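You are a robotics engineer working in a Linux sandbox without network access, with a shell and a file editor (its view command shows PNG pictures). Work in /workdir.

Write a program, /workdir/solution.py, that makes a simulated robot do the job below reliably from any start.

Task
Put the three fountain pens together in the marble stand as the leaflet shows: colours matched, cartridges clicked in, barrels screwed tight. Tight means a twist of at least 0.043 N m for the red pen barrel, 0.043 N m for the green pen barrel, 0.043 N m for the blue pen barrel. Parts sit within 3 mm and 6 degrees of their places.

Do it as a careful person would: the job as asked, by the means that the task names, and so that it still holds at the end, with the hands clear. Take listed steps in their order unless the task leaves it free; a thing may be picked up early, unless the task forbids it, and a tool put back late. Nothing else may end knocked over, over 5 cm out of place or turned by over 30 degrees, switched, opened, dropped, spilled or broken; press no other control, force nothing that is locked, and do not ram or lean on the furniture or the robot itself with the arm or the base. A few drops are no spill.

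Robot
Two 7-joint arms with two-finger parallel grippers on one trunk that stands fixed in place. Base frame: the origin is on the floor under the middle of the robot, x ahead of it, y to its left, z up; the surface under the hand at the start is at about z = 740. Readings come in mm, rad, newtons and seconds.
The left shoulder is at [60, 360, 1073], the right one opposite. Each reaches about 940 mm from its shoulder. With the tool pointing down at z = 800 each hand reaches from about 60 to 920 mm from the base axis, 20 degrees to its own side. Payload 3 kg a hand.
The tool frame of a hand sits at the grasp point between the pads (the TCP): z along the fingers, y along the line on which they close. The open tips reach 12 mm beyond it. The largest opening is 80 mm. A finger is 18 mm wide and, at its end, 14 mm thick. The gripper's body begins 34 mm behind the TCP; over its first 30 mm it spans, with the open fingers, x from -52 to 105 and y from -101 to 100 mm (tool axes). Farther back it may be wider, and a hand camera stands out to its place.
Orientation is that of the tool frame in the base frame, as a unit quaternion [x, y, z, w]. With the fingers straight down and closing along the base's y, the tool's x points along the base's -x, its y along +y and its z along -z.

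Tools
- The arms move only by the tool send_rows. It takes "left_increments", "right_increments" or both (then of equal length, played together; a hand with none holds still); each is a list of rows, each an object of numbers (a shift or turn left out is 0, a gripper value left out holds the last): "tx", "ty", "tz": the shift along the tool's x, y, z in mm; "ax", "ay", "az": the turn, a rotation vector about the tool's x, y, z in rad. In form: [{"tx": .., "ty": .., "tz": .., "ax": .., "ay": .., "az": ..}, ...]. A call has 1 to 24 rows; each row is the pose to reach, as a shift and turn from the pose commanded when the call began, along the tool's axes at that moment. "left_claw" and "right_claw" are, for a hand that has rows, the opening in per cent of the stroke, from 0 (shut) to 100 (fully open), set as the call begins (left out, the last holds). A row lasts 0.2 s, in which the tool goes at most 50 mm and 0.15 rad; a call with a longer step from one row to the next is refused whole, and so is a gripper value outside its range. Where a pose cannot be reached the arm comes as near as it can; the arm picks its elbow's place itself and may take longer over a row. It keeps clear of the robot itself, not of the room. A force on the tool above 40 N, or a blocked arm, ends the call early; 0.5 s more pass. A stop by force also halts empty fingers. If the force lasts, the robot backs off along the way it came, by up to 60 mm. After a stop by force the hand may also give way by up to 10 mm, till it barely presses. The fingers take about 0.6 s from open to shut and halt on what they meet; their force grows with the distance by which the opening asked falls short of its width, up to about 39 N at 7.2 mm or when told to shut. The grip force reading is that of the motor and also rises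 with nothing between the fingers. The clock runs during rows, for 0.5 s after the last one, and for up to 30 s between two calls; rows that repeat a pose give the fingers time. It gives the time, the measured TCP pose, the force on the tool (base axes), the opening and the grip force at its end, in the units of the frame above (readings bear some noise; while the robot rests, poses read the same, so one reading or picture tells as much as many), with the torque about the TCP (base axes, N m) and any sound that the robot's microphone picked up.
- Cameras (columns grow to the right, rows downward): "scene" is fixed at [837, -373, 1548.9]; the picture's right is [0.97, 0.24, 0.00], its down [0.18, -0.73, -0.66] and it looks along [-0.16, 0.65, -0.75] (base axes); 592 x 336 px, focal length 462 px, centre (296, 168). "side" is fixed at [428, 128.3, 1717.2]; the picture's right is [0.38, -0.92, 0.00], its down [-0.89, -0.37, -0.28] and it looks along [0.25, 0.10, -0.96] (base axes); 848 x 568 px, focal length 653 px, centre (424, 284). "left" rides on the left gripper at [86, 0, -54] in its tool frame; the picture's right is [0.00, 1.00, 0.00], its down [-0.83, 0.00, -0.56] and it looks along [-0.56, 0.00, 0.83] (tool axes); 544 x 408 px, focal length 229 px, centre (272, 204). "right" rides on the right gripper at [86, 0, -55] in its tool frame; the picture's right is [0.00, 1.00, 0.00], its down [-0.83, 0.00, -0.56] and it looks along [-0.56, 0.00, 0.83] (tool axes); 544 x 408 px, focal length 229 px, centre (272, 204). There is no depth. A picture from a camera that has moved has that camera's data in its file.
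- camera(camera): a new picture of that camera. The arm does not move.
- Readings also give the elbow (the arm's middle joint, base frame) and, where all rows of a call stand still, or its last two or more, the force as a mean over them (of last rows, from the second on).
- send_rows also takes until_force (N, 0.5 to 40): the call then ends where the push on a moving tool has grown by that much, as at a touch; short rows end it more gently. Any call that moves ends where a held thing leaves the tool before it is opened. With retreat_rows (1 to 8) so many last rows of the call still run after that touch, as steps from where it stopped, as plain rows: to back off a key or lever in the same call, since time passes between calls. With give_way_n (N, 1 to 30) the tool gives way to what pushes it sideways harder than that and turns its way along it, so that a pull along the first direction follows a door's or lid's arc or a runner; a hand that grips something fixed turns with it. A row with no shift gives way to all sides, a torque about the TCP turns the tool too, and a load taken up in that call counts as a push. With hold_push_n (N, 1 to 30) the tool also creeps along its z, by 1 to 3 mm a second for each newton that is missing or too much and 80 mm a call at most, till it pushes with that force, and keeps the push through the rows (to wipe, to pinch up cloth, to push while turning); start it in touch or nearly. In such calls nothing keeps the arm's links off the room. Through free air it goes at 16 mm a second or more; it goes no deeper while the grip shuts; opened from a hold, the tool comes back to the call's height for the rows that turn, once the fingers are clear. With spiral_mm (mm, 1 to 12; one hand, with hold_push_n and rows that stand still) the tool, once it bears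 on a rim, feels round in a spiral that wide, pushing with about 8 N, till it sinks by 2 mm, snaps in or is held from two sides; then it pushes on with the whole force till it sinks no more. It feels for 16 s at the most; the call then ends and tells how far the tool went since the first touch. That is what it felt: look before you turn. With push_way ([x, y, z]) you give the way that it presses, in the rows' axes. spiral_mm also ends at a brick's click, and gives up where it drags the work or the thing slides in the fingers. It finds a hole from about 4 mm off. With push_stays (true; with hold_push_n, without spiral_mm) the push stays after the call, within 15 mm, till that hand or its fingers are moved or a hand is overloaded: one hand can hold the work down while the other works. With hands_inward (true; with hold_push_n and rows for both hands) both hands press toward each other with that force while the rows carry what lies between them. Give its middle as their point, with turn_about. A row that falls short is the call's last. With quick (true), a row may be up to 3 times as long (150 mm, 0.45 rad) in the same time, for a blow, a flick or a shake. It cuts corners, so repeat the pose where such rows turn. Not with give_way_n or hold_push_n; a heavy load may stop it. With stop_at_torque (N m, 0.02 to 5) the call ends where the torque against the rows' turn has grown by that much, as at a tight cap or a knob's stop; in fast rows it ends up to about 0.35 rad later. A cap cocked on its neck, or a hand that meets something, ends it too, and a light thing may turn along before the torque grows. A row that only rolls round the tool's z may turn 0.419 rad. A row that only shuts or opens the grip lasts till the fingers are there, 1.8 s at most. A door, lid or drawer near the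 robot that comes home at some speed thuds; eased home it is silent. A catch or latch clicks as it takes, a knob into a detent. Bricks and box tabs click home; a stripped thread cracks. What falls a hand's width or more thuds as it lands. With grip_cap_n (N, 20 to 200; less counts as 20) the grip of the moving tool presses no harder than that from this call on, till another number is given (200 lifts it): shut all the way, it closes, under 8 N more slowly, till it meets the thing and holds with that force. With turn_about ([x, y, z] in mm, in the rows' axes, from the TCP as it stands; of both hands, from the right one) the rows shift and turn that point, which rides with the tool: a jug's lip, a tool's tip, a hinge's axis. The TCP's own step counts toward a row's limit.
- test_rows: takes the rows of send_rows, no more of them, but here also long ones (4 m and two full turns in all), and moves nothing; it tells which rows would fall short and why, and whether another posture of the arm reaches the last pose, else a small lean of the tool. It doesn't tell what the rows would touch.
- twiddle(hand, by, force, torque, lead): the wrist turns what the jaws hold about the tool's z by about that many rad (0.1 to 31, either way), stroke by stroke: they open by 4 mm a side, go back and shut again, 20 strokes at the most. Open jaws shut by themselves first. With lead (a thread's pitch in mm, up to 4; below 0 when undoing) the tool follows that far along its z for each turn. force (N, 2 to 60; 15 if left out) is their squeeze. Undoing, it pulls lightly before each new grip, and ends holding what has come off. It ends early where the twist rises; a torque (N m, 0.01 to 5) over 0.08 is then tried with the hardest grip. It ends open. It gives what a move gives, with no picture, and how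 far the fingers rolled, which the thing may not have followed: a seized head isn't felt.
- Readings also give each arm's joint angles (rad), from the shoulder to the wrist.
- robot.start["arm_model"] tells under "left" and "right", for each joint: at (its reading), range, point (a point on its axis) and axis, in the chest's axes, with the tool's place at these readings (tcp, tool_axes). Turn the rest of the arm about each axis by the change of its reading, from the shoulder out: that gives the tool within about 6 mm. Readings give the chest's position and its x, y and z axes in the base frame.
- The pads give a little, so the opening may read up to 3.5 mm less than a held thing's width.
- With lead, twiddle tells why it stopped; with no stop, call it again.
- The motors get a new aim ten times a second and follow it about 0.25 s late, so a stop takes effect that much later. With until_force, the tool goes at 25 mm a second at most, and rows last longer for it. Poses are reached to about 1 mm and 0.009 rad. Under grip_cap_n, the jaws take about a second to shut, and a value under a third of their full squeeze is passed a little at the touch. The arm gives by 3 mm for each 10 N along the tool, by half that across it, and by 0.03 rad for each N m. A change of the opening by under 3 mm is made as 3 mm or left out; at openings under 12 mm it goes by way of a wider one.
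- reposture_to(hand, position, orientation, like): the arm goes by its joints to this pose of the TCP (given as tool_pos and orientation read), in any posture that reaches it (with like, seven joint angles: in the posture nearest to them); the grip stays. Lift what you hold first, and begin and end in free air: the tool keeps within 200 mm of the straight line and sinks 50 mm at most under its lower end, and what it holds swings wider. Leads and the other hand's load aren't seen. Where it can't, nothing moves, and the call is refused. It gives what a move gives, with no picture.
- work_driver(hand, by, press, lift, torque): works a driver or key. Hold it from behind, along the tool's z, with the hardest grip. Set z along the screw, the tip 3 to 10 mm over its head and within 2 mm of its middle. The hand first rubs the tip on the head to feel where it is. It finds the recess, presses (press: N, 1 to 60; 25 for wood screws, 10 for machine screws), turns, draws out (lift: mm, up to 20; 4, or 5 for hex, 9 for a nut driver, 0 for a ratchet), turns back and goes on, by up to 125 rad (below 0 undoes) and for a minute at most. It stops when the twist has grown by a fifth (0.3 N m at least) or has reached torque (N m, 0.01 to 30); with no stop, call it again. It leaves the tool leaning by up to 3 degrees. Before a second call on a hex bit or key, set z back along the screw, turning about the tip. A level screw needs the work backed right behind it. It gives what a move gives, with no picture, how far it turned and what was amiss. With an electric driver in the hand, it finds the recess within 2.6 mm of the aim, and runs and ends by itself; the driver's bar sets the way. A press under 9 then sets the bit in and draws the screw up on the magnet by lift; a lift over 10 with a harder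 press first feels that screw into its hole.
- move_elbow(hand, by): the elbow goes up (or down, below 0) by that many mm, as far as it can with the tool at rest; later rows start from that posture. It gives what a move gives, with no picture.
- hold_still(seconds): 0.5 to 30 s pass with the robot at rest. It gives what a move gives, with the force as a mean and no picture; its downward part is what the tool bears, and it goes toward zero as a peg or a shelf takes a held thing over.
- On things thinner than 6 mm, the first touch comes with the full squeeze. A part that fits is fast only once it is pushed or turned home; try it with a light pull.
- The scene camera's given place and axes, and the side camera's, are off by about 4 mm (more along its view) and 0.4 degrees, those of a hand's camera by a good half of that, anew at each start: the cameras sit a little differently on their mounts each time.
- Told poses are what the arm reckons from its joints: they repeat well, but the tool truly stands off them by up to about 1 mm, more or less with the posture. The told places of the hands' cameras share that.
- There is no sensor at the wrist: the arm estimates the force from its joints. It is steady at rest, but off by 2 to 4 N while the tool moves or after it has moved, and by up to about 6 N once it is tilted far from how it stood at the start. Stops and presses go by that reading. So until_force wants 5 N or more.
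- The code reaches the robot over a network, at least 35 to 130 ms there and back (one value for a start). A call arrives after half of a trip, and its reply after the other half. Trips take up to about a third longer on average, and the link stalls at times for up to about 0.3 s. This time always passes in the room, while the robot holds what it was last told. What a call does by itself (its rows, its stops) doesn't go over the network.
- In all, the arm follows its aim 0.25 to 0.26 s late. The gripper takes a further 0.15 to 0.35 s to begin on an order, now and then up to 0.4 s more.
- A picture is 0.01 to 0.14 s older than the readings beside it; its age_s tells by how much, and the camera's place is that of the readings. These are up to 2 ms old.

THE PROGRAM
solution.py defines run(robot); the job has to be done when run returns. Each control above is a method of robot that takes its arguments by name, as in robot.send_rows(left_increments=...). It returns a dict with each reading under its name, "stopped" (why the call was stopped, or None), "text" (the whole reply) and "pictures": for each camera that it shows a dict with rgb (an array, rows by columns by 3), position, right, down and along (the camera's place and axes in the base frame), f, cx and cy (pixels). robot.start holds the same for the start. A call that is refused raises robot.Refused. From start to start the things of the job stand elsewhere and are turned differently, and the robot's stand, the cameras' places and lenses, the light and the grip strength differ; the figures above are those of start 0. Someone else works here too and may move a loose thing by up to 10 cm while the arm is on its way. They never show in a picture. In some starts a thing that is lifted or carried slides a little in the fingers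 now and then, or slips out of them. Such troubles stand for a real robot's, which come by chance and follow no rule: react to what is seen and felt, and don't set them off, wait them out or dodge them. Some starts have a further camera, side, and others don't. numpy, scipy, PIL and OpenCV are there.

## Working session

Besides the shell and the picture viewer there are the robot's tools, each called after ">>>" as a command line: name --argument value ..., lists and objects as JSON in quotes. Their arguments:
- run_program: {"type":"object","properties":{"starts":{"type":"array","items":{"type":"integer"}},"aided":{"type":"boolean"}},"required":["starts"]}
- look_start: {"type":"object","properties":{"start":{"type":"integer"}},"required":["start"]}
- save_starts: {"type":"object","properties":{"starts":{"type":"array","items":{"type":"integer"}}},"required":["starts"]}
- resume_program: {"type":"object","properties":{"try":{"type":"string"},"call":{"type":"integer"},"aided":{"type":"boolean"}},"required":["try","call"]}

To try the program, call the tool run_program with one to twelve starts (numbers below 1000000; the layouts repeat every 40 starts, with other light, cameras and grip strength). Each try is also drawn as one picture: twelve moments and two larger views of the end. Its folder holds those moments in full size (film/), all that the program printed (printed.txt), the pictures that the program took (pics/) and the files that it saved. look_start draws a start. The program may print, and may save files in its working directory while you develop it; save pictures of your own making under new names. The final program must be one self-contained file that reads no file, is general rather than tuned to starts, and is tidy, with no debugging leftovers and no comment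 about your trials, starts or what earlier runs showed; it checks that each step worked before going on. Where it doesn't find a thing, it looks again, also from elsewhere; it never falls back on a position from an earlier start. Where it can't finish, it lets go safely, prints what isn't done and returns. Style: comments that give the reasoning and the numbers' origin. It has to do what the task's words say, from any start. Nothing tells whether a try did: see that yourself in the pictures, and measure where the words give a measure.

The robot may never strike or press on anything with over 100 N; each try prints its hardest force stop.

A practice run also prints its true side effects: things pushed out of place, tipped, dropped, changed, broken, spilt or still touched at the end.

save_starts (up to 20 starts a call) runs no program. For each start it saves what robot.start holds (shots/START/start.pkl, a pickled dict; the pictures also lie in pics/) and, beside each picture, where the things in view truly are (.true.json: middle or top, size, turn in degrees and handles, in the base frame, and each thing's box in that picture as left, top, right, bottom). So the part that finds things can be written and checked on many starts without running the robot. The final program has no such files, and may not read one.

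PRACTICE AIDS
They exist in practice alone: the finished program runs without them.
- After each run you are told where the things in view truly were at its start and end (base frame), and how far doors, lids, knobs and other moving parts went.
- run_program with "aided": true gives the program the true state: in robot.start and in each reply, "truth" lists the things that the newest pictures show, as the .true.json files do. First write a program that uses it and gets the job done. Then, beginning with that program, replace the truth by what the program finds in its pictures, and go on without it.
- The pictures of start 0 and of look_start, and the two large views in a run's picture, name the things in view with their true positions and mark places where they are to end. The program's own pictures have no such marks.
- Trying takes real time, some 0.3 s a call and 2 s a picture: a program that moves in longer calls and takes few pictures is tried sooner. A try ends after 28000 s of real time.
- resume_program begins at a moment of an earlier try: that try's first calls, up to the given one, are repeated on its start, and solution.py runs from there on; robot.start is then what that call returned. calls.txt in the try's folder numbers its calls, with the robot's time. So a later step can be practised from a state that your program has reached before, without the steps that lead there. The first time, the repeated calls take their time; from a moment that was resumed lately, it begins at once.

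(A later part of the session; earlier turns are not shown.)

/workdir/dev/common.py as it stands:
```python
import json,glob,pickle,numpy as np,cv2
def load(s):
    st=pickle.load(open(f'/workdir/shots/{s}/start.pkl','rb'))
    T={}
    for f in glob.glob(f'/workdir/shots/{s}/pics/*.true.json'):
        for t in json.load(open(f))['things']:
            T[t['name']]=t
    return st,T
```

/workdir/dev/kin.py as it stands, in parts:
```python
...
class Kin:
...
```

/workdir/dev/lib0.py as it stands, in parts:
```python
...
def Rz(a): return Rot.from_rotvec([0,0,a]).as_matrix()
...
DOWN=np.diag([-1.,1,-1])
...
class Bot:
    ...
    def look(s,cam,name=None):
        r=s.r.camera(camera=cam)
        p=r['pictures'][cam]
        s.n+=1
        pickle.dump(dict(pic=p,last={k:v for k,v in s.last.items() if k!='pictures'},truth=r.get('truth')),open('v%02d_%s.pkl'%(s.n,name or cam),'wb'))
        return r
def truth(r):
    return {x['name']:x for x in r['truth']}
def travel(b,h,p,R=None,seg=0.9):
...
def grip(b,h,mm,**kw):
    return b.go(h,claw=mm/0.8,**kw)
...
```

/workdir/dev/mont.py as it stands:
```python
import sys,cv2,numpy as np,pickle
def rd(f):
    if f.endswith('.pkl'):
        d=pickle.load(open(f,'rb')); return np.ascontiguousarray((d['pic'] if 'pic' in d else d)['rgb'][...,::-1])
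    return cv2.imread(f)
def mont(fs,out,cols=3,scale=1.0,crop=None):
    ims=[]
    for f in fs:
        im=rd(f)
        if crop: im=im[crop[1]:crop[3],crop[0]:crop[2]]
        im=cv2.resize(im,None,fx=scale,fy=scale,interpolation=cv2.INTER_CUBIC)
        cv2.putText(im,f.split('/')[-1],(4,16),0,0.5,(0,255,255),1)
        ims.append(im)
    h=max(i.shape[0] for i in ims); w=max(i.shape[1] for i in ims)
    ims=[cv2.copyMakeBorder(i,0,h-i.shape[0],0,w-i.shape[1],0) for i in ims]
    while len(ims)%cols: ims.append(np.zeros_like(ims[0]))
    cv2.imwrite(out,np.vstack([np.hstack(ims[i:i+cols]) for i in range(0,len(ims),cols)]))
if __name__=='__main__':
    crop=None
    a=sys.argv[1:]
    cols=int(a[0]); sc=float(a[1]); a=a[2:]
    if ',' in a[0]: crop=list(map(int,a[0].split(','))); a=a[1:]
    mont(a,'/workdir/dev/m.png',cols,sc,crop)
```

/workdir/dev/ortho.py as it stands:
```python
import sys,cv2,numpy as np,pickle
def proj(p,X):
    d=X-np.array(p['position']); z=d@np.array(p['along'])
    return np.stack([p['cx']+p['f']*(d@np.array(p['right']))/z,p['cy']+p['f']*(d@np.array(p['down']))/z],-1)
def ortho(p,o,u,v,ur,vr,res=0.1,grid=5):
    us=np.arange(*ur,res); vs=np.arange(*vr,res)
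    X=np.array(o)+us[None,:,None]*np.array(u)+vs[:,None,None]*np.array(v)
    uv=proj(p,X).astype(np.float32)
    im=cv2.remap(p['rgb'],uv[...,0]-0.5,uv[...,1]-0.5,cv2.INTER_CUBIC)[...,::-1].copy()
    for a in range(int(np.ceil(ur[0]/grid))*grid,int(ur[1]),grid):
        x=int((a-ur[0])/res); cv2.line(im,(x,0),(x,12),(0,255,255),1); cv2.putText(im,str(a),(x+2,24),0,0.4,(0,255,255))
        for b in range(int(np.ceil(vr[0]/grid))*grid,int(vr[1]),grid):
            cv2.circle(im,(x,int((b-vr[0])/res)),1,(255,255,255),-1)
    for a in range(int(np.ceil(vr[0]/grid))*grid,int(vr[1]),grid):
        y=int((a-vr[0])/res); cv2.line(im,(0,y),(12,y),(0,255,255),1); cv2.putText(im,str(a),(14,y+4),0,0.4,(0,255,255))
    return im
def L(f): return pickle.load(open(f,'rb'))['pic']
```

```bash
cd /workdir; cut -c1-250 runs/013_start1/printed.txt
```

```text
z axis [ 0.24  0.09 -0.97] x [-0.91 -0.33 -0.26]
10.1 at blue ink cartridge [668.0, 51.0, 775.0] -160.0 0 P [667.5, 51.0, 802.8] F [0.3, -0.2, 0.0] w 29.8 0.1 []
11.5 shut blue ink cartridge [668.0, 51.0, 775.0] -160.0 0 P [667.2, 50.9, 802.3] F [0.6, 0.9, 0.5] w 6.1 41.6 []
13.2 up blue ink cartridge [668.0, 50.0, 865.0] -160.0 0 P [667.4, 50.5, 892.1] F [-0.1, 0.6, 0.7] w 6.1 41.0 []
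14.8 up blue ink cartridge [668.0, 51.0, 865.0] -160.0 0 P [667.1, 51.0, 892.4] F [1.9, 0.7, -0.1] w 6.1 40.6 []
19.1 back blue ink cartridge [668.0, 51.0, 775.0] -160.0 0 P [667.3, 50.7, 802.9] F [0.7, 0.1, 0.6] w 6.1 41.1 []
z axis [ 0.4   0.14 -0.91] x [-0.85 -0.31 -0.42]
25.8 at red ink cartridge [685.0, 4.0, 775.0] -160.0 0 P [683.7, 3.6, 802.1] F [-0.7, -0.5, 0.9] w 30.0 0.0 []
27.1 shut red ink cartridge [685.0, 4.0, 775.0] -160.0 0 P [683.6, 3.5, 802.2] F [-0.7, -0.4, 0.9] w 6.1 40.8 []
28.9 up red ink cartridge [685.0, 4.0, 865.0] -160.0 0 P [683.3, 3.4, 892.3] F [0.8, 1.0, 0.5] w 6.1 41.3 []
30.5 up red ink cartridge [685.0, 4.0, 865.0] -160.0 0 P [683.7, 3.9, 892.4] F [0.4, -0.1, 0.3] w 6.1 41.4 []
34.7 back red ink cartridge [685.0, 3.0, 775.0] -160.0 0 P [683.2, 3.2, 802.6] F [0.5, 0.7, 0.1] w 6.1 41.0 []
z axis [ 0.21  0.   -0.98] x [-0.98  0.   -0.21]
44.3 at green pen barrel [715.0, 68.0, 805.0] -160.0 0 P [714.7, 68.1, 833.7] F [-0.7, -0.2, -0.8] w 30.0 0.0 []
45.6 shut green pen barrel [715.0, 68.0, 805.0] -160.0 1 P [714.7, 68.1, 833.7] F [-0.6, -0.3, -0.6] w 14.1 40.6 []
47.2 up green pen barrel [714.0, 67.0, 895.0] -160.0 1 P [713.9, 67.5, 923.5] F [0.2, 0.5, -0.8] w 14.1 41.2 []
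48.9 up green pen barrel [714.0, 68.0, 895.0] -160.0 0 P [713.5, 68.2, 923.2] F [-1.0, 1.0, -0.4] w 14.1 41.0 []
53.1 back green pen barrel [714.0, 68.0, 806.0] -160.0 0 P [714.0, 68.3, 834.6] F [-0.9, 0.3, -0.6] w 14.1 40.3 []
z axis [ 0.42  0.   -0.91] x [-0.91  0.   -0.42]
62.1 at blue pen barrel [732.0, 21.0, 805.0] -160.0 0 P [730.4, 21.5, 833.2] F [0.4, 0.2, -0.1] w 30.0 0.1 []
63.4 shut blue pen barrel [732.0, 21.0, 805.0] -160.0 1 P [730.8, 20.8, 833.0] F [0.3, 0.5, 1.1] w 14.1 40.8 []
65.1 up blue pen barrel [731.0, 21.0, 895.0] -160.0 1 P [730.1, 21.5, 922.9] F [0.5, 0.6, -1.6] w 14.1 40.9 []
66.7 up blue pen barrel [731.0, 21.0, 896.0] -160.0 1 P [730.2, 21.3, 923.6] F [-0.2, -0.1, 1.1] w 14.1 41.0 []
70.9 back blue pen barrel [732.0, 20.0, 807.0] -160.0 1 P [730.8, 20.6, 834.8] F [-0.2, -0.1, 0.4] w 14.1 41.1 []
77.8 shut marble pen stand [737.0, 250.0, 771.0] 85.0 0 P [736.9, 251.1, 793.0] F [-1.2, 2.1, 2.2] w 16.8 41.1 []
79.3 drag marble pen stand [737.0, 279.0, 771.0] 84.0 0 P [736.8, 279.5, 792.9] F [1.7, -2.8, -1.1] w 16.8 40.7 []
80.7 drag marble pen stand [737.0, 309.0, 771.0] 84.0 0 P [736.6, 309.9, 792.5] F [1.7, -3.2, 0.0] w 16.8 41.3 []
82.2 drag marble pen stand [737.0, 339.0, 771.0] 84.0 0 P [737.3, 340.3, 792.6] F [1.6, -3.1, -1.3] w 16.8 41.2 []
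83.7 drag marble pen stand [737.0, 370.0, 771.0] 84.0 0 P [736.4, 370.9, 792.4] F [-0.9, -2.6, -0.5] w 16.8 41.1 []
86.6 lift marble pen stand [737.0, 370.0, 780.0] 84.0 0 P [736.7, 371.0, 801.1] F [0.1, 0.2, -8.9] w 16.8 41.1 []
```

```bash
cd /workdir; cat dev/kin.py dev/lib0.py > solution.py; sed -i "s/^        print('        q'.*$//" solution.py; cat >> solution.py <<'EOF'
Bot.say=lambda *a:None
def run(robot):
    b=Bot(robot)
    T=truth(robot.start)
    S=np.array(T['marble pen stand']['centre'])
    h='left' if S[1]>-100 else 'right'
    sh=np.array([60,360 if h=='left' else -360.])
    if h=='left': travel(b,'right',[480,-330,1080],DOWN)
    K=Kin(robot.start,h)
    def at(xy,z,yaw=0,name=None,back=0):
        d=np.array(xy[:2])-sh; r=np.linalg.norm(d); u=d/r
        r=min(r-back,770)
        travel(b,h,np.r_[sh+u*r,z],Rz(np.arctan2(u[1],u[0])*0.5+np.radians(yaw))@DOWN,seg=1.3); b.look(h,name)
    grip(b,h,30)
    def mean(k):
        return np.mean([T[n]['centre'] for n in T if k in n],0)
    at(S+[0,100,0],1040,0,'over',130); at(S+[0,-100,0],1040,0,'over',130)
    at(S,990,-80,'cal',60); at(S+[0,40,0],940,-30,'cal',30); at(S+[0,-40,0],960,30,'cal',80); at(S,980,80,'cal',40)
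    at(S,890,0,'stand')
    at(mean('nib'),880,0,'tray')
    at(mean('barrel'),920,0,'rack')
    at(mean('cartr'),900,20,'rack')
EOF
```

```text
(no output)
```

>>> run_program --starts '[40,42,44,47,49,53,57,63,68,73]' --aided true

```text
start 40: the program ran to its end; ended at 27 s after 24 calls; force stops 0; side effects: none; picture: runs/014_start40/film.png
truly, at the start (base frame, mm): marble pen stand middle [797.0, 98.0, 771.0], turned 96.0 degrees; red nib section middle [732.0, 311.0, 761.0], turned -104.0 degrees; green nib section middle [756.0, 408.0, 761.0], turned -104.0 degrees; blue nib section middle [744.0, 359.0, 761.0], turned -104.0 degrees; red ink cartridge middle [666.0, 93.0, 775.0], turned -178.0 degrees; red pen barrel middle [718.0, 44.0, 805.0], turned -178.0 degrees; green ink cartridge middle [668.0, 43.0, 775.0], turned -178.0 degrees; green pen barrel middle [714.0, 144.0, 805.0], turned -178.0 degrees; blue ink cartridge middle [664.0, 143.0, 775.0], turned -178.0 degrees; blue pen barrel middle [716.0, 94.0, 805.0], turned -178.0 degrees; shop door lever middle [389.0, 572.0, 1021.0], turned to -0.0 degrees (shut 0.0, open 40.0); dispenser cheek middle [705.0, -165.0, 766.0], turned -83.0 degrees; dispenser cheek middle [670.0, -225.0, 766.0], turned -97.0 degrees; pen rest middle [752.0, 357.0, 749.0], turned -104.0 degrees; peg block middle [691.0, 94.0, 759.0], turned -88.0 degrees; spindle knob middle [670.0, -320.0, 756.0], turned -180.0 degrees
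truly, at the end (base frame, mm): marble pen stand middle [797.0, 98.0, 771.0], turned 96.0 degrees; red nib section middle [732.0, 311.0, 761.0], turned -104.0 degrees; green nib section middle [756.0, 408.0, 761.0], turned -104.0 degrees; blue nib section middle [744.0, 359.0, 761.0], turned -104.0 degrees; red ink cartridge middle [666.0, 93.0, 775.0], turned -178.0 degrees; red pen barrel middle [718.0, 44.0, 805.0], turned -178.0 degrees; green ink cartridge middle [668.0, 43.0, 775.0], turned -178.0 degrees; green pen barrel middle [714.0, 144.0, 805.0], turned -178.0 degrees; blue ink cartridge middle [664.0, 143.0, 775.0], turned -178.0 degrees; blue pen barrel middle [716.0, 94.0, 805.0], turned -178.0 degrees; peg block middle [691.0, 94.0, 759.0], turned -88.0 degrees; dispenser cheek middle [705.0, -165.0, 766.0], turned -83.0 degrees; pen rest middle [752.0, 357.0, 749.0], turned -104.0 degrees; leaflet middle [980.0, 181.0, 873.0], turned -91.0 degrees; dispenser cheek middle [670.0, -225.0, 766.0], turned -97.0 degrees; tape spindle middle [670.0, -420.0, 809.0], turned -180.0 degrees
truly, parts that move: shop door lever turns from 0 (shut) to 40 (open) degrees: -0 at the start, -0 to -0 on the way, -0 at the end

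start 42: the program ran to its end; ended at 28 s after 24 calls; force stops 0; side effects: none; picture: runs/014_start42/film.png
truly, at the start (base frame, mm): marble pen stand middle [749.0, 268.0, 771.0], turned -73.0 degrees; red nib section middle [568.0, 249.0, 761.0], turned -93.0 degrees; green nib section middle [573.0, 349.0, 761.0], turned -93.0 degrees; blue nib section middle [570.0, 299.0, 761.0], turned -93.0 degrees; red ink cartridge middle [646.0, 59.0, 775.0], turned -178.0 degrees; red pen barrel middle [697.0, 11.0, 805.0], turned -178.0 degrees; green ink cartridge middle [647.0, 9.0, 775.0], turned -178.0 degrees; green pen barrel middle [695.0, 111.0, 805.0], turned -178.0 degrees; blue ink cartridge middle [645.0, 109.0, 775.0], turned -178.0 degrees; blue pen barrel middle [696.0, 61.0, 805.0], turned -178.0 degrees; shop door lever middle [389.0, 572.0, 1021.0], turned to -0.0 degrees (shut 0.0, open 40.0); pen rest middle [579.0, 298.0, 749.0], turned -93.0 degrees; dispenser cheek middle [705.0, -165.0, 766.0], turned -83.0 degrees; dispenser cheek middle [670.0, -225.0, 766.0], turned -97.0 degrees; spindle knob middle [670.0, -320.0, 756.0], turned 180.0 degrees; tape rail middle [800.0, -200.0, 752.0], turned -95.0 degrees
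truly, at the end (base frame, mm): marble pen stand middle [749.0, 268.0, 771.0], turned -73.0 degrees; red nib section middle [568.0, 249.0, 761.0], turned -93.0 degrees; green nib section middle [573.0, 349.0, 761.0], turned -93.0 degrees; blue nib section middle [570.0, 299.0, 761.0], turned -93.0 degrees; red ink cartridge middle [646.0, 59.0, 775.0], turned -178.0 degrees; red pen barrel middle [697.0, 11.0, 805.0], turned -178.0 degrees; green ink cartridge middle [647.0, 9.0, 775.0], turned -178.0 degrees; green pen barrel middle [695.0, 111.0, 805.0], turned -178.0 degrees; blue ink cartridge middle [645.0, 109.0, 775.0], turned -178.0 degrees; blue pen barrel middle [696.0, 61.0, 805.0], turned -178.0 degrees; peg block middle [671.0, 60.0, 759.0], turned -88.0 degrees; dispenser cheek middle [705.0, -165.0, 766.0], turned -83.0 degrees; pen rest middle [579.0, 298.0, 749.0], turned -93.0 degrees; dispenser cheek middle [670.0, -225.0, 766.0], turned -97.0 degrees; tape rail middle [800.0, -200.0, 752.0], turned -95.0 degrees; tape spindle middle [670.0, -420.0, 809.0], turned 180.0 degrees
truly, parts that move: shop door lever turns from 0 (shut) to 40 (open) degrees: -0 at the start, -0 to -0 on the way, -0 at the end; shop door turns from 0 (shut) to 100 (open) degrees: 0 at the start, 0 to 0 on the way, 0 at the end

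start 44: the program ran to its end; ended at 26 s after 24 calls; force stops 0; side effects: none; picture: runs/014_start44/film.png
truly, at the start (base frame, mm): marble pen stand middle [792.0, 423.0, 771.0], turned -81.0 degrees; red nib section middle [566.0, 329.0, 761.0], turned -102.0 degrees; green nib section middle [586.0, 427.0, 761.0], turned -102.0 degrees; blue nib section middle [576.0, 378.0, 761.0], turned -102.0 degrees; red ink cartridge middle [720.0, 218.0, 775.0], turned 146.0 degrees; red pen barrel middle [733.0, 149.0, 805.0], turned 146.0 degrees; green ink cartridge middle [692.0, 177.0, 775.0], turned 146.0 degrees; green pen barrel middle [789.0, 232.0, 805.0], turned 146.0 degrees; blue ink cartridge middle [748.0, 260.0, 775.0], turned 146.0 degrees; blue pen barrel middle [761.0, 190.0, 805.0], turned 146.0 degrees; shop door lever middle [389.0, 672.0, 1021.0], turned to -0.0 degrees (shut 0.0, open 40.0); teal tape roll middle [665.0, -520.0, 747.0], turned -180.0 degrees; orange tape roll middle [665.0, -445.0, 747.0], turned -180.0 degrees; tape spindle middle [670.0, -320.0, 809.0], turned -180.0 degrees; pink tape roll middle [740.0, -520.0, 747.0], turned -180.0 degrees; shop door middle [100.0, 672.0, 999.0], turned to 0.0 degrees (shut 0.0, open 100.0)
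truly, at the end (base frame, mm): marble pen stand middle [792.0, 423.0, 771.0], turned -81.0 degrees; red nib section middle [566.0, 329.0, 761.0], turned -102.0 degrees; green nib section middle [586.0, 427.0, 761.0], turned -102.0 degrees; blue nib section middle [576.0, 378.0, 761.0], turned -102.0 degrees; red ink cartridge middle [720.0, 218.0, 775.0], turned 146.0 degrees; red pen barrel middle [733.0, 149.0, 805.0], turned 146.0 degrees; green ink cartridge middle [692.0, 177.0, 775.0], turned 146.0 degrees; green pen barrel middle [789.0, 232.0, 805.0], turned 146.0 degrees; blue ink cartridge middle [748.0, 260.0, 775.0], turned 146.0 degrees; blue pen barrel middle [761.0, 190.0, 805.0], turned 146.0 degrees; peg block middle [740.0, 204.0, 759.0], turned -124.0 degrees; leaflet middle [955.0, 214.0, 873.0], turned -90.0 degrees; pen rest middle [585.0, 376.0, 749.0], turned -102.0 degrees; dispenser cheek middle [705.0, -65.0, 766.0], turned -83.0 degrees; tape spindle middle [670.0, -320.0, 809.0], turned -180.0 degrees; tape rail middle [800.0, -100.0, 752.0], turned -95.0 degrees
truly, parts that move: shop door lever turns from 0 (shut) to 40 (open) degrees: -0 at the start, -0 to -0 on the way, -0 at the end; shop door turns from 0 (shut) to 100 (open) degrees: 0 at the start, 0 to 0 on the way, 0 at the end

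start 47: the program ran to its end; ended at 25 s after 23 calls; force stops 0; side effects: none; picture: runs/014_start47/film.png
truly, at the start (base frame, mm): marble pen stand middle [846.0, -211.0, 771.0], turned 53.0 degrees; red nib section middle [783.0, -52.0, 761.0], turned -138.0 degrees; green nib section middle [857.0, 15.0, 761.0], turned -138.0 degrees; blue nib section middle [820.0, -19.0, 761.0], turned -138.0 degrees; red ink cartridge middle [640.0, -188.0, 775.0], turned 114.0 degrees; red pen barrel middle [615.0, -255.0, 805.0], turned 114.0 degrees; green ink cartridge middle [594.0, -209.0, 775.0], turned 114.0 degrees; green pen barrel middle [706.0, -213.0, 805.0], turned 114.0 degrees; blue ink cartridge middle [685.0, -168.0, 775.0], turned 114.0 degrees; blue pen barrel middle [660.0, -234.0, 805.0], turned 114.0 degrees; dispenser cheek middle [527.0, -421.0, 766.0], turned -142.0 degrees; dispenser cheek middle [594.0, -403.0, 766.0], turned -128.0 degrees; spindle knob middle [460.0, -488.0, 756.0], turned 135.0 degrees; peg block middle [650.0, -211.0, 759.0], turned -156.0 degrees; tape spindle middle [389.0, -559.0, 809.0], turned 135.0 degrees; tape rail middle [636.0, -495.0, 752.0], turned -140.0 degrees
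truly, at the end (base frame, mm): marble pen stand middle [846.0, -211.0, 771.0], turned 53.0 degrees; red nib section middle [783.0, -52.0, 761.0], turned -138.0 degrees; green nib section middle [857.0, 15.0, 761.0], turned -138.0 degrees; blue nib section middle [820.0, -19.0, 761.0], turned -138.0 degrees; red ink cartridge middle [640.0, -188.0, 775.0], turned 114.0 degrees; red pen barrel middle [615.0, -255.0, 805.0], turned 114.0 degrees; green ink cartridge middle [594.0, -209.0, 775.0], turned 114.0 degrees; green pen barrel middle [706.0, -213.0, 805.0], turned 114.0 degrees; blue ink cartridge middle [685.0, -168.0, 775.0], turned 114.0 degrees; blue pen barrel middle [660.0, -234.0, 805.0], turned 114.0 degrees; peg block middle [650.0, -211.0, 759.0], turned -156.0 degrees; dispenser cheek middle [594.0, -403.0, 766.0], turned -128.0 degrees; pen rest middle [826.0, -25.0, 749.0], turned -138.0 degrees; dispenser cheek middle [527.0, -421.0, 766.0], turned -142.0 degrees; tape rail middle [636.0, -495.0, 752.0], turned -140.0 degrees; spindle knob middle [460.0, -488.0, 756.0], turned 135.0 degrees
truly, parts that move: shop door lever turns from 0 (shut) to 40 (open) degrees: -0 at the start, -0 to -0 on the way, -0 at the end; shop door turns from 0 (shut) to 100 (open) degrees: 0 at the start, 0 to 0 on the way, 0 at the end

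start 49: the program ran to its end; ended at 26 s after 23 calls; force stops 0; side effects: none; picture: runs/014_start49/film.png
truly, at the start (base frame, mm): marble pen stand middle [911.0, -183.0, 771.0], turned -178.0 degrees; red nib section middle [695.0, -104.0, 761.0], turned -139.0 degrees; green nib section middle [770.0, -38.0, 761.0], turned -139.0 degrees; blue nib section middle [732.0, -71.0, 761.0], turned -139.0 degrees; red ink cartridge middle [570.0, -259.0, 775.0], turned 135.0 degrees; red pen barrel middle [569.0, -330.0, 805.0], turned 135.0 degrees; green ink cartridge middle [534.0, -294.0, 775.0], turned 135.0 degrees; green pen barrel middle [641.0, -259.0, 805.0], turned 135.0 degrees; blue ink cartridge middle [606.0, -224.0, 775.0], turned 135.0 degrees; blue pen barrel middle [605.0, -295.0, 805.0], turned 135.0 degrees; dispenser cheek middle [456.0, -491.0, 766.0], turned -142.0 degrees; dispenser cheek middle [523.0, -474.0, 766.0], turned -128.0 degrees; spindle knob middle [389.0, -559.0, 756.0], turned 135.0 degrees; peg block middle [588.0, -277.0, 759.0], turned -135.0 degrees; tape rail middle [566.0, -566.0, 752.0], turned -140.0 degrees; tape spindle middle [318.0, -629.0, 809.0], turned 135.0 degrees
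truly, at the end (base frame, mm): marble pen stand middle [911.0, -183.0, 771.0], turned -178.0 degrees; red nib section middle [695.0, -104.0, 761.0], turned -139.0 degrees; green nib section middle [770.0, -38.0, 761.0], turned -139.0 degrees; blue nib section middle [732.0, -71.0, 761.0], turned -139.0 degrees; red ink cartridge middle [570.0, -259.0, 775.0], turned 135.0 degrees; red pen barrel middle [569.0, -330.0, 805.0], turned 135.0 degrees; green ink cartridge middle [534.0, -294.0, 775.0], turned 135.0 degrees; green pen barrel middle [641.0, -259.0, 805.0], turned 135.0 degrees; blue ink cartridge middle [606.0, -224.0, 775.0], turned 135.0 degrees; blue pen barrel middle [605.0, -295.0, 805.0], turned 135.0 degrees; peg block middle [588.0, -277.0, 759.0], turned -135.0 degrees; dispenser cheek middle [523.0, -474.0, 766.0], turned -128.0 degrees; pen rest middle [738.0, -78.0, 749.0], turned -139.0 degrees; dispenser cheek middle [456.0, -491.0, 766.0], turned -142.0 degrees; tape rail middle [566.0, -566.0, 752.0], turned -140.0 degrees; shop door lever middle [821.0, 271.0, 1021.0], turned to -0.0 degrees (shut 0.0, open 40.0)
truly, parts that move: shop door lever turns from 0 (shut) to 40 (open) degrees: -0 at the start, -0 to -0 on the way, -0 at the end; shop door turns from 0 (shut) to 100 (open) degrees: 0 at the start, 0 to 0 on the way, 0 at the end

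start 53: the program ran to its end; ended at 26 s after 24 calls; force stops 0; side effects: none; picture: runs/014_start53/film.png
truly, at the start (base frame, mm): marble pen stand middle [771.0, 170.0, 771.0], turned 107.0 degrees; red nib section middle [743.0, 337.0, 761.0], turned -88.0 degrees; green nib section middle [740.0, 437.0, 761.0], turned -88.0 degrees; blue nib section middle [741.0, 387.0, 761.0], turned -88.0 degrees; red ink cartridge middle [729.0, -46.0, 775.0], turned -165.0 degrees; red pen barrel middle [790.0, -81.0, 805.0], turned -165.0 degrees; green ink cartridge middle [742.0, -94.0, 775.0], turned -165.0 degrees; green pen barrel middle [764.0, 15.0, 805.0], turned -165.0 degrees; blue ink cartridge middle [716.0, 2.0, 775.0], turned -165.0 degrees; blue pen barrel middle [777.0, -33.0, 805.0], turned -165.0 degrees; dispenser cheek middle [705.0, -165.0, 766.0], turned -83.0 degrees; dispenser cheek middle [670.0, -225.0, 766.0], turned -97.0 degrees; peg block middle [753.0, -39.0, 759.0], turned -75.0 degrees; spindle knob middle [670.0, -320.0, 756.0], turned 180.0 degrees; tape rail middle [800.0, -200.0, 752.0], turned -95.0 degrees; shop door lever middle [389.0, 572.0, 1021.0], turned to -0.0 degrees (shut 0.0, open 40.0)
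truly, at the end (base frame, mm): marble pen stand middle [771.0, 170.0, 771.0], turned 107.0 degrees; red nib section middle [743.0, 337.0, 761.0], turned -88.0 degrees; green nib section middle [740.0, 437.0, 761.0], turned -88.0 degrees; blue nib section middle [741.0, 387.0, 761.0], turned -88.0 degrees; red ink cartridge middle [729.0, -46.0, 775.0], turned -165.0 degrees; red pen barrel middle [790.0, -81.0, 805.0], turned -165.0 degrees; green ink cartridge middle [742.0, -94.0, 775.0], turned -165.0 degrees; green pen barrel middle [764.0, 15.0, 805.0], turned -165.0 degrees; blue ink cartridge middle [716.0, 2.0, 775.0], turned -165.0 degrees; blue pen barrel middle [777.0, -33.0, 805.0], turned -165.0 degrees; peg block middle [753.0, -39.0, 759.0], turned -75.0 degrees; dispenser cheek middle [705.0, -165.0, 766.0], turned -83.0 degrees; tape rail middle [800.0, -200.0, 752.0], turned -95.0 degrees; dispenser cheek middle [670.0, -225.0, 766.0], turned -97.0 degrees; leaflet middle [960.0, 124.0, 873.0], turned -95.0 degrees; spindle knob middle [670.0, -320.0, 756.0], turned 180.0 degrees
truly, parts that move: shop door lever turns from 0 (shut) to 40 (open) degrees: -0 at the start, -0 to -0 on the way, -0 at the end

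start 57: the program ran to its end; ended at 27 s after 24 calls; force stops 0; side effects: none; picture: runs/014_start57/film.png
truly, at the start (base frame, mm): marble pen stand middle [700.0, 139.0, 771.0], turned 4.0 degrees; red nib section middle [711.0, 334.0, 761.0], turned -118.0 degrees; green nib section middle [757.0, 422.0, 761.0], turned -118.0 degrees; blue nib section middle [734.0, 378.0, 761.0], turned -118.0 degrees; red ink cartridge middle [681.0, -5.0, 775.0], turned 160.0 degrees; red pen barrel middle [711.0, -69.0, 805.0], turned 160.0 degrees; green ink cartridge middle [664.0, -52.0, 775.0], turned 160.0 degrees; green pen barrel middle [745.0, 24.0, 805.0], turned 160.0 degrees; blue ink cartridge middle [698.0, 42.0, 775.0], turned 160.0 degrees; blue pen barrel middle [728.0, -22.0, 805.0], turned 160.0 degrees; shop door lever middle [389.0, 572.0, 1021.0], turned to -0.0 degrees (shut 0.0, open 40.0); dispenser cheek middle [705.0, -165.0, 766.0], turned -83.0 degrees; dispenser cheek middle [670.0, -225.0, 766.0], turned -97.0 degrees; pen rest middle [742.0, 374.0, 749.0], turned -118.0 degrees; peg block middle [704.0, -14.0, 759.0], turned -110.0 degrees; tape rail middle [800.0, -200.0, 752.0], turned -95.0 degrees
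truly, at the end (base frame, mm): marble pen stand middle [700.0, 139.0, 771.0], turned 4.0 degrees; red nib section middle [711.0, 334.0, 761.0], turned -118.0 degrees; green nib section middle [757.0, 422.0, 761.0], turned -118.0 degrees; blue nib section middle [734.0, 378.0, 761.0], turned -118.0 degrees; red ink cartridge middle [681.0, -5.0, 775.0], turned 160.0 degrees; red pen barrel middle [711.0, -69.0, 805.0], turned 160.0 degrees; green ink cartridge middle [664.0, -52.0, 775.0], turned 160.0 degrees; green pen barrel middle [745.0, 24.0, 805.0], turned 160.0 degrees; blue ink cartridge middle [698.0, 42.0, 775.0], turned 160.0 degrees; blue pen barrel middle [728.0, -22.0, 805.0], turned 160.0 degrees; peg block middle [704.0, -14.0, 759.0], turned -110.0 degrees; dispenser cheek middle [705.0, -165.0, 766.0], turned -83.0 degrees; dispenser cheek middle [670.0, -225.0, 766.0], turned -97.0 degrees; tape rail middle [800.0, -200.0, 752.0], turned -95.0 degrees; leaflet middle [943.0, 211.0, 873.0], turned -85.0 degrees; spindle knob middle [670.0, -320.0, 756.0], turned 180.0 degrees
truly, parts that move: shop door lever turns from 0 (shut) to 40 (open) degrees: -0 at the start, -0 to -0 on the way, -0 at the end

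start 63: the program crashed; ended at 23 s after 22 calls; force stops 0; side effects: none; picture: runs/014_start63/film.png
truly, at the start (base frame, mm): marble pen stand middle [670.0, -447.0, 771.0], turned 60.0 degrees; red nib section middle [740.0, -177.0, 761.0], turned -103.0 degrees; green nib section middle [763.0, -80.0, 761.0], turned -103.0 degrees; blue nib section middle [751.0, -129.0, 761.0], turned -103.0 degrees; red ink cartridge middle [537.0, -253.0, 775.0], turned 138.0 degrees; red pen barrel middle [541.0, -323.0, 805.0], turned 138.0 degrees; green ink cartridge middle [503.0, -290.0, 775.0], turned 138.0 degrees; green pen barrel middle [607.0, -249.0, 805.0], turned 138.0 degrees; blue ink cartridge middle [570.0, -215.0, 775.0], turned 138.0 degrees; blue pen barrel middle [574.0, -286.0, 805.0], turned 138.0 degrees; dispenser cheek middle [385.0, -562.0, 766.0], turned -142.0 degrees; dispenser cheek middle [453.0, -544.0, 766.0], turned -128.0 degrees; spindle knob middle [318.0, -629.0, 756.0], turned 135.0 degrees; tape rail middle [495.0, -636.0, 752.0], turned -140.0 degrees; dispenser base middle [361.0, -771.0, 755.0], turned -135.0 degrees; peg block middle [555.0, -269.0, 759.0], turned -132.0 degrees
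truly, at the end (base frame, mm): marble pen stand middle [670.0, -447.0, 771.0], turned 60.0 degrees; red nib section middle [740.0, -177.0, 761.0], turned -103.0 degrees; green nib section middle [763.0, -80.0, 761.0], turned -103.0 degrees; blue nib section middle [751.0, -129.0, 761.0], turned -103.0 degrees; red ink cartridge middle [537.0, -253.0, 775.0], turned 138.0 degrees; red pen barrel middle [541.0, -323.0, 805.0], turned 138.0 degrees; green ink cartridge middle [503.0, -290.0, 775.0], turned 138.0 degrees; green pen barrel middle [607.0, -249.0, 805.0], turned 138.0 degrees; blue ink cartridge middle [570.0, -215.0, 775.0], turned 138.0 degrees; blue pen barrel middle [574.0, -286.0, 805.0], turned 138.0 degrees; peg block middle [555.0, -269.0, 759.0], turned -132.0 degrees; pen rest middle [760.0, -131.0, 749.0], turned -103.0 degrees; dispenser cheek middle [453.0, -544.0, 766.0], turned -128.0 degrees; dispenser cheek middle [385.0, -562.0, 766.0], turned -142.0 degrees; shop door lever middle [750.0, 200.0, 1021.0], turned to -0.0 degrees (shut 0.0, open 40.0); leaflet middle [867.0, -506.0, 873.0], turned -135.0 degrees
truly, parts that move: shop door lever turns from 0 (shut) to 40 (open) degrees: -0 at the start, -0 to -0 on the way, -0 at the end
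Traceback (most recent call last):
  File "solution.py", line 137, in run
    at(mean('cartr'),900,20,'rack')
    ~~^^^^^^^^^^^^^^^^^^^^^^^^^^^^^
  File "solution.py", line 128, in at
    travel(b,h,np.r_[sh+u*r,z],Rz(np.arctan2(u[1],u[0])*0.5+np.radians(yaw))@DOWN,seg=1.3); b.look(h,name)
    ~~~~~~^^^^^^^^^^^^^^^^^^^^^^^^^^^^^^^^^^^^^^^^^^^^^^^^^^^^^^^^^^^^^^^^^^^^^^^^^^^^^^^^
  File "solution.py", line 104, in travel
    r=b.took(b.r.reposture_to(hand=h,position=[float(v) for v in pi],orientation=[float(v) for v in Rot.from_matrix(Ri).as_quat()],like=[float(v) for v in q]))
             ~~~~~~~~~~~~~~~~^^^^^^^^^^^^^^^^^^^^^^^^^^^^^^^^^^^^^^^^^^^^^^^^^^^^^^^^^^^^^^^^^^^^^^^^^^^^^^^^^^^^^^^^^^^^^^^^^^^^^^^^^^^^^^^^^^^^^^^^^^^^^^^^^
Refused: it found no way there; nothing moved

start 68: the program ran to its end; ended at 26 s after 24 calls; force stops 0; side effects: none; picture: runs/014_start68/film.png
truly, at the start (base frame, mm): marble pen stand middle [778.0, 187.0, 771.0], turned 44.0 degrees; red nib section middle [597.0, 164.0, 761.0], turned -88.0 degrees; green nib section middle [594.0, 264.0, 761.0], turned -88.0 degrees; blue nib section middle [595.0, 214.0, 761.0], turned -88.0 degrees; red ink cartridge middle [603.0, 3.0, 775.0], turned 158.0 degrees; red pen barrel middle [630.0, -62.0, 805.0], turned 158.0 degrees; green ink cartridge middle [584.0, -43.0, 775.0], turned 158.0 degrees; green pen barrel middle [668.0, 31.0, 805.0], turned 158.0 degrees; blue ink cartridge middle [622.0, 50.0, 775.0], turned 158.0 degrees; blue pen barrel middle [649.0, -16.0, 805.0], turned 158.0 degrees; dispenser cheek middle [705.0, -165.0, 766.0], turned -83.0 degrees; dispenser cheek middle [670.0, -225.0, 766.0], turned -97.0 degrees; pen rest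 middle [604.0, 214.0, 749.0], turned -88.0 degrees; peg block middle [626.0, -6.0, 759.0], turned -112.0 degrees; shop door lever middle [389.0, 572.0, 1021.0], turned to -0.0 degrees (shut 0.0, open 40.0); tape rail middle [800.0, -200.0, 752.0], turned -95.0 degrees
truly, at the end (base frame, mm): marble pen stand middle [778.0, 187.0, 771.0], turned 44.0 degrees; red nib section middle [597.0, 164.0, 761.0], turned -88.0 degrees; green nib section middle [594.0, 264.0, 761.0], turned -88.0 degrees; blue nib section middle [595.0, 214.0, 761.0], turned -88.0 degrees; red ink cartridge middle [603.0, 3.0, 775.0], turned 158.0 degrees; red pen barrel middle [630.0, -62.0, 805.0], turned 158.0 degrees; green ink cartridge middle [584.0, -43.0, 775.0], turned 158.0 degrees; green pen barrel middle [668.0, 31.0, 805.0], turned 158.0 degrees; blue ink cartridge middle [622.0, 50.0, 775.0], turned 158.0 degrees; blue pen barrel middle [649.0, -16.0, 805.0], turned 158.0 degrees; peg block middle [626.0, -6.0, 759.0], turned -112.0 degrees; dispenser cheek middle [705.0, -165.0, 766.0], turned -83.0 degrees; pen rest middle [604.0, 214.0, 749.0], turned -88.0 degrees; dispenser cheek middle [670.0, -225.0, 766.0], turned -97.0 degrees; tape rail middle [800.0, -200.0, 752.0], turned -95.0 degrees; tape spindle middle [670.0, -420.0, 809.0], turned -180.0 degrees
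truly, parts that move: shop door lever turns from 0 (shut) to 40 (open) degrees: -0 at the start, -0 to -0 on the way, -0 at the end

start 73: the program ran to its end; ended at 25 s after 24 calls; force stops 0; side effects: none; picture: runs/014_start73/film.png
truly, at the start (base frame, mm): marble pen stand middle [777.0, -16.0, 771.0], turned 89.0 degrees; red nib section middle [752.0, 256.0, 761.0], turned -89.0 degrees; green nib section middle [751.0, 356.0, 761.0], turned -89.0 degrees; blue nib section middle [751.0, 306.0, 761.0], turned -89.0 degrees; red ink cartridge middle [605.0, 69.0, 775.0], turned -152.0 degrees; red pen barrel middle [673.0, 49.0, 805.0], turned -152.0 degrees; green ink cartridge middle [629.0, 25.0, 775.0], turned -152.0 degrees; green pen barrel middle [626.0, 137.0, 805.0], turned -152.0 degrees; blue ink cartridge middle [582.0, 114.0, 775.0], turned -152.0 degrees; blue pen barrel middle [649.0, 93.0, 805.0], turned -152.0 degrees; dispenser cheek middle [705.0, -165.0, 766.0], turned -83.0 degrees; dispenser cheek middle [670.0, -225.0, 766.0], turned -97.0 degrees; tape rail middle [800.0, -200.0, 752.0], turned -95.0 degrees; spindle knob middle [670.0, -320.0, 756.0], turned -180.0 degrees; peg block middle [627.0, 81.0, 759.0], turned -62.0 degrees; tape spindle middle [670.0, -420.0, 809.0], turned -180.0 degrees
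truly, at the end (base frame, mm): marble pen stand middle [777.0, -16.0, 771.0], turned 89.0 degrees; red nib section middle [752.0, 256.0, 761.0], turned -89.0 degrees; green nib section middle [751.0, 356.0, 761.0], turned -89.0 degrees; blue nib section middle [751.0, 306.0, 761.0], turned -89.0 degrees; red ink cartridge middle [605.0, 69.0, 775.0], turned -152.0 degrees; red pen barrel middle [673.0, 49.0, 805.0], turned -152.0 degrees; green ink cartridge middle [629.0, 25.0, 775.0], turned -152.0 degrees; green pen barrel middle [626.0, 137.0, 805.0], turned -152.0 degrees; blue ink cartridge middle [582.0, 114.0, 775.0], turned -152.0 degrees; blue pen barrel middle [649.0, 93.0, 805.0], turned -152.0 degrees; peg block middle [627.0, 81.0, 759.0], turned -62.0 degrees; dispenser cheek middle [705.0, -165.0, 766.0], turned -83.0 degrees; pen rest middle [760.0, 306.0, 749.0], turned -89.0 degrees; leaflet middle [928.0, 101.0, 873.0], turned -92.0 degrees; dispenser cheek middle [670.0, -225.0, 766.0], turned -97.0 degrees; tape spindle middle [670.0, -420.0, 809.0], turned -180.0 degrees
```

```bash
cd /workdir; ls runs; ls runs/014*
```

```text
003_start1
004_start1
005_start1
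006_start1
007_start1
008_start1
009_start1
010_start1
011_start1
012_start1
013_start1
014_start40
014_start42
014_start44
014_start47
014_start49
014_start53
014_start57
014_start63
014_start68
014_start73
runs/014_start40:
calls.txt
film
film.png
pics
printed.txt
solution.py
v01_over.pkl
v02_over.pkl
v03_cal.pkl
v04_cal.pkl
v05_cal.pkl
v06_cal.pkl
v07_stand.pkl
v08_tray.pkl
v09_rack.pkl
v10_rack.pkl

runs/014_start42:
calls.txt
film
film.png
pics
printed.txt
solution.py
v01_over.pkl
v02_over.pkl
v03_cal.pkl
v04_cal.pkl
v05_cal.pkl
v06_cal.pkl
v07_stand.pkl
v08_tray.pkl
v09_rack.pkl
v10_rack.pkl

runs/014_start44:
calls.txt
film
film.png
pics
printed.txt
solution.py
v01_over.pkl
v02_over.pkl
v03_cal.pkl
v04_cal.pkl
v05_cal.pkl
v06_cal.pkl
v07_stand.pkl
v08_tray.pkl
v09_rack.pkl
v10_rack.pkl

runs/014_start47:
calls.txt
film
film.png
pics
printed.txt
solution.py
v01_over.pkl
v02_over.pkl
v03_cal.pkl
v04_cal.pkl
v05_cal.pkl
v06_cal.pkl
v07_stand.pkl
v08_tray.pkl
v09_rack.pkl
v10_rack.pkl

runs/014_start49:
calls.txt
film
film.png
pics
printed.txt
solution.py
v01_over.pkl
v02_over.pkl
v03_cal.pkl
v04_cal.pkl
v05_cal.pkl
v06_cal.pkl
v07_stand.pkl
v08_tray.pkl
v09_rack.pkl
v10_rack.pkl

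runs/014_start53:
calls.txt
film
film.png
pics
printed.txt
solution.py
v01_over.pkl
v02_over.pkl
v03_cal.pkl
v04_cal.pkl
v05_cal.pkl
v06_cal.pkl
v07_stand.pkl
v08_tray.pkl
v09_rack.pkl
v10_rack.pkl

runs/014_start57:
calls.txt
film
film.png
pics
printed.txt
solution.py
v01_over.pkl
v02_over.pkl
v03_cal.pkl
v04_cal.pkl
v05_cal.pkl
v06_cal.pkl
v07_stand.pkl
v08_tray.pkl
v09_rack.pkl
v10_rack.pkl

runs/014_start63:
calls.txt
film
film.png
pics
printed.txt
solution.py
v01_over.pkl
v02_over.pkl
v03_cal.pkl
v04_cal.pkl
v05_cal.pkl
v06_cal.pkl
v07_stand.pkl
v08_tray.pkl
v09_rack.pkl

runs/014_start68:
calls.txt
film
film.png
pics
printed.txt
solution.py
v01_over.pkl
v02_over.pkl
v03_cal.pkl
v04_cal.pkl
v05_cal.pkl
v06_cal.pkl
v07_stand.pkl
v08_tray.pkl
v09_rack.pkl
v10_rack.pkl

runs/014_start73:
calls.txt
film
film.png
pics
printed.txt
solution.py
v01_over.pkl
v02_over.pkl
v03_cal.pkl
v04_cal.pkl
v05_cal.pkl
v06_cal.pkl
v07_stand.pkl
v08_tray.pkl
v09_rack.pkl
v10_rack.pkl
```

```bash
cd /workdir; python3 dev/mont.py 4 0.75 runs/014_start*/v02*.pkl runs/014_start4[047]/v07*.pkl runs/014_start5[37]/v09*.pkl runs/014_start68/v08*.pkl
```

```text
(no output)
```

View /workdir/dev/m.png

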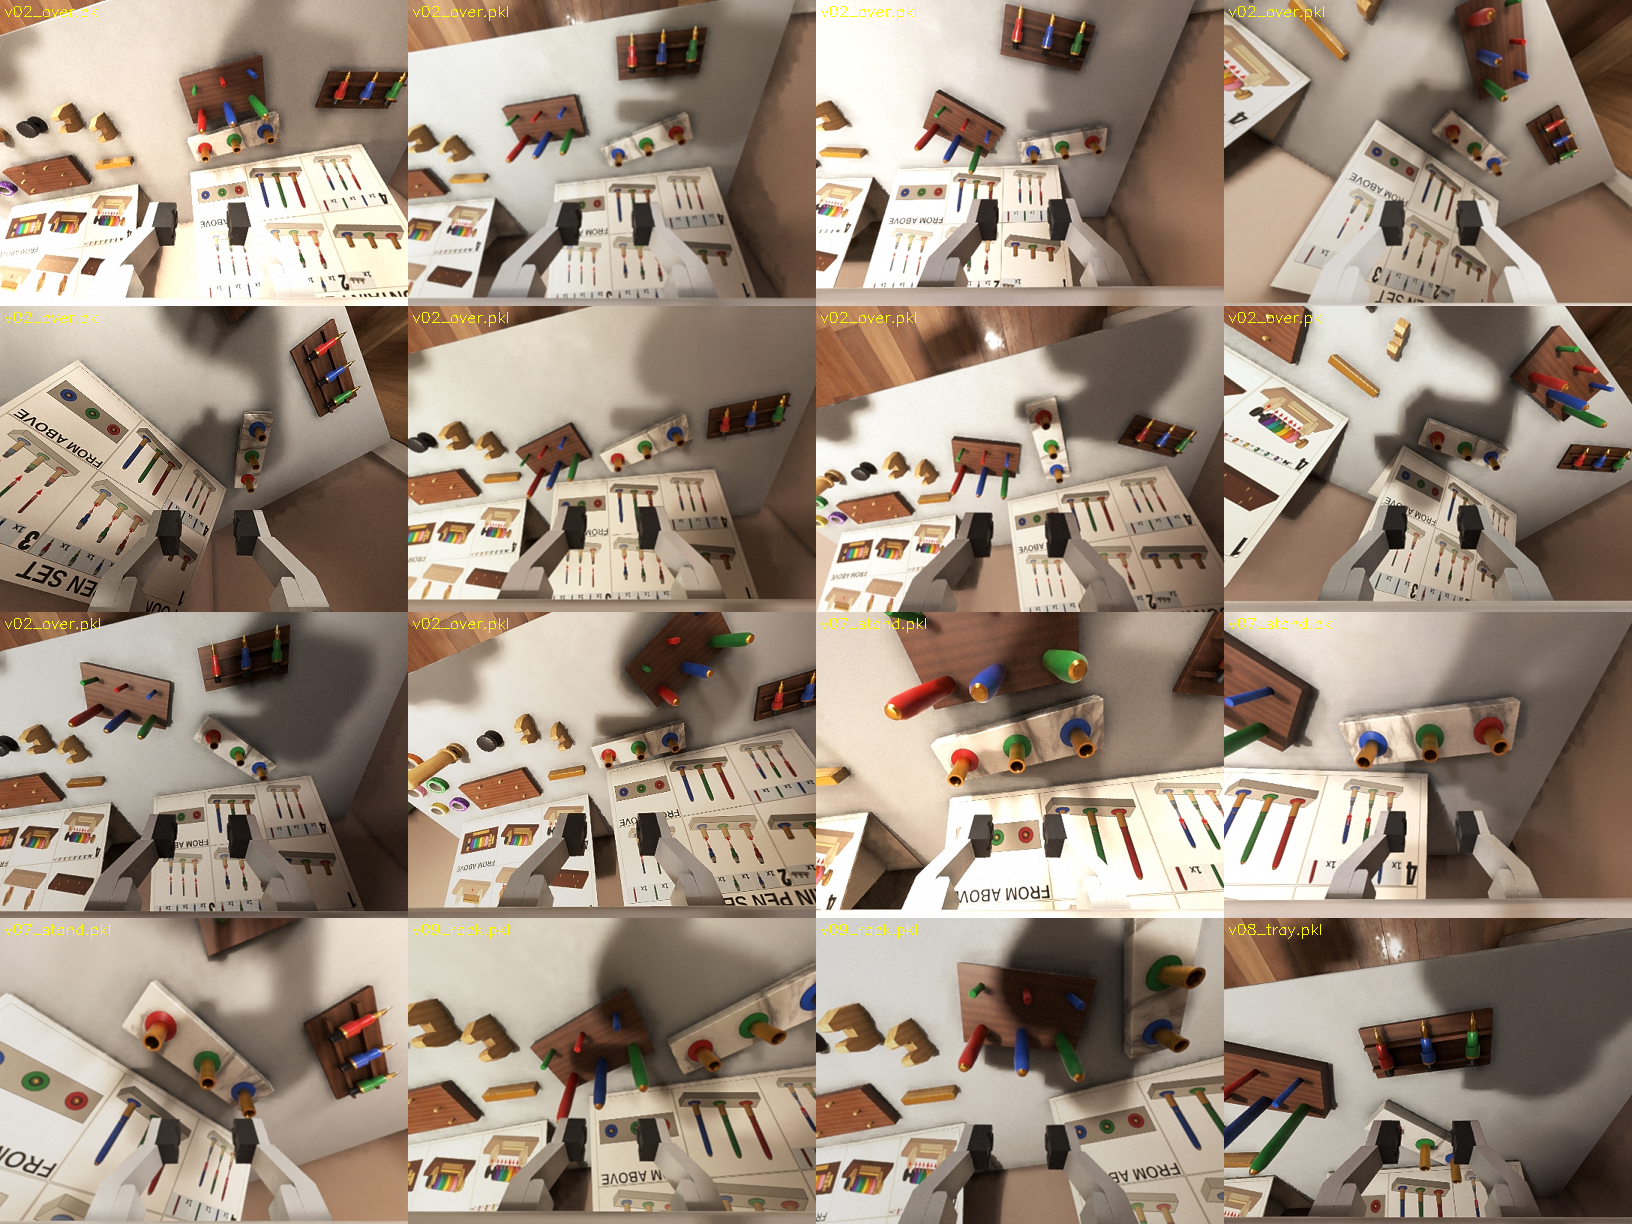

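```bash
cd /workdir/dev; cat > data.py <<'EOF'
import glob,pickle,numpy as np,cv2
from common import load
def views(run):
    out=[]
    for f in sorted(glob.glob(run+'/v*.pkl')):
        d=pickle.load(open(f,'rb')); d['file']=f; out.append(d)
    return out
def truth_of(s):
    return load(s%40)[1]
STARTS=[40,42,44,47,49,53,57,63,68,73]
EOF
cat > col.py <<'EOF'
from data import *
from ortho import proj
import matplotlib; matplotlib.use('Agg'); import matplotlib.pyplot as plt
fig,ax=plt.subplots(2,2,figsize=(16,14)); ax=ax.ravel()
rng=np.random.default_rng(0)
for s in STARTS:
    T=truth_of(s)
    for d in views(f'../runs/014_start{s}')[6:]:
        p=d['pic']; im=p['rgb'].astype(float)
        allp=im.reshape(-1,3)[rng.integers(0,im.shape[0]*im.shape[1],1500)]
        def pl(v,c,a):
            v=v+4
            ax[0].scatter(np.log(v[:,0]/v[:,1]),np.log(v[:,2]/v[:,1]),c=c,s=2,alpha=a)
            ax[1].scatter(np.log(v.max(1)),np.log(v[:,0]/v[:,1]),c=c,s=2,alpha=a)
            ax[2].scatter(np.log(v.max(1)),np.log(v[:,2]/v[:,0]),c=c,s=2,alpha=a)
            ax[3].scatter(np.log(v.max(1)),np.log(v[:,1]/v[:,0]),c=c,s=2,alpha=a)
        pl(allp,np.clip(allp/255,0,1)*0+0.5,0.3)
        for c in('red','green','blue'):
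            X=np.array(T[c+' pen barrel']['centre'])+np.c_[rng.uniform(-3,3,(60,2)),rng.uniform(-30,25,60)]
            X=np.r_[X,np.array(T[c+' nib section']['centre'])+rng.uniform(-2,2,(20,3))]
            uv=proj(p,X).astype(int); ok=(uv[:,0]>0)&(uv[:,0]<543)&(uv[:,1]>0)&(uv[:,1]<260)
            if ok.any(): pl(im[uv[ok,1],uv[ok,0]],c,0.5)
plt.tight_layout(); plt.savefig('m.png',dpi=80)
EOF
python3 col.py; python3 -c "
from data import *
d=views('../runs/014_start40')[0]; print({k:(v if k!='rgb' else v.dtype) for k,v in d['pic'].items()}); print(d['last']['left_tool_pos'],d['last']['left_orientation'])"
```

```text
{'position': array([ 585.1,  236. , 1095.3]), 'right': array([ 0.1033,  0.9946, -0.0048]), 'down': array([ 0.823 , -0.0827,  0.5619]), 'along': array([ 0.5585, -0.0619, -0.8272]), 'f': 229.3, 'cx': 272.0, 'cy': 204.0, 'age_s': 0.118, 'rgb': dtype('uint8')}
[669.4, 226.7, 1040.1] [0.052, 0.999, -0.002, -0.001]Traceback (most recent call last):
  File "/workdir/dev/col.py", line 3, in <module>
    import matplotlib; matplotlib.use('Agg'); import matplotlib.pyplot as plt
    ^^^^^^^^^^^^^^^^^
ModuleNotFoundError: No module named 'matplotlib'
```

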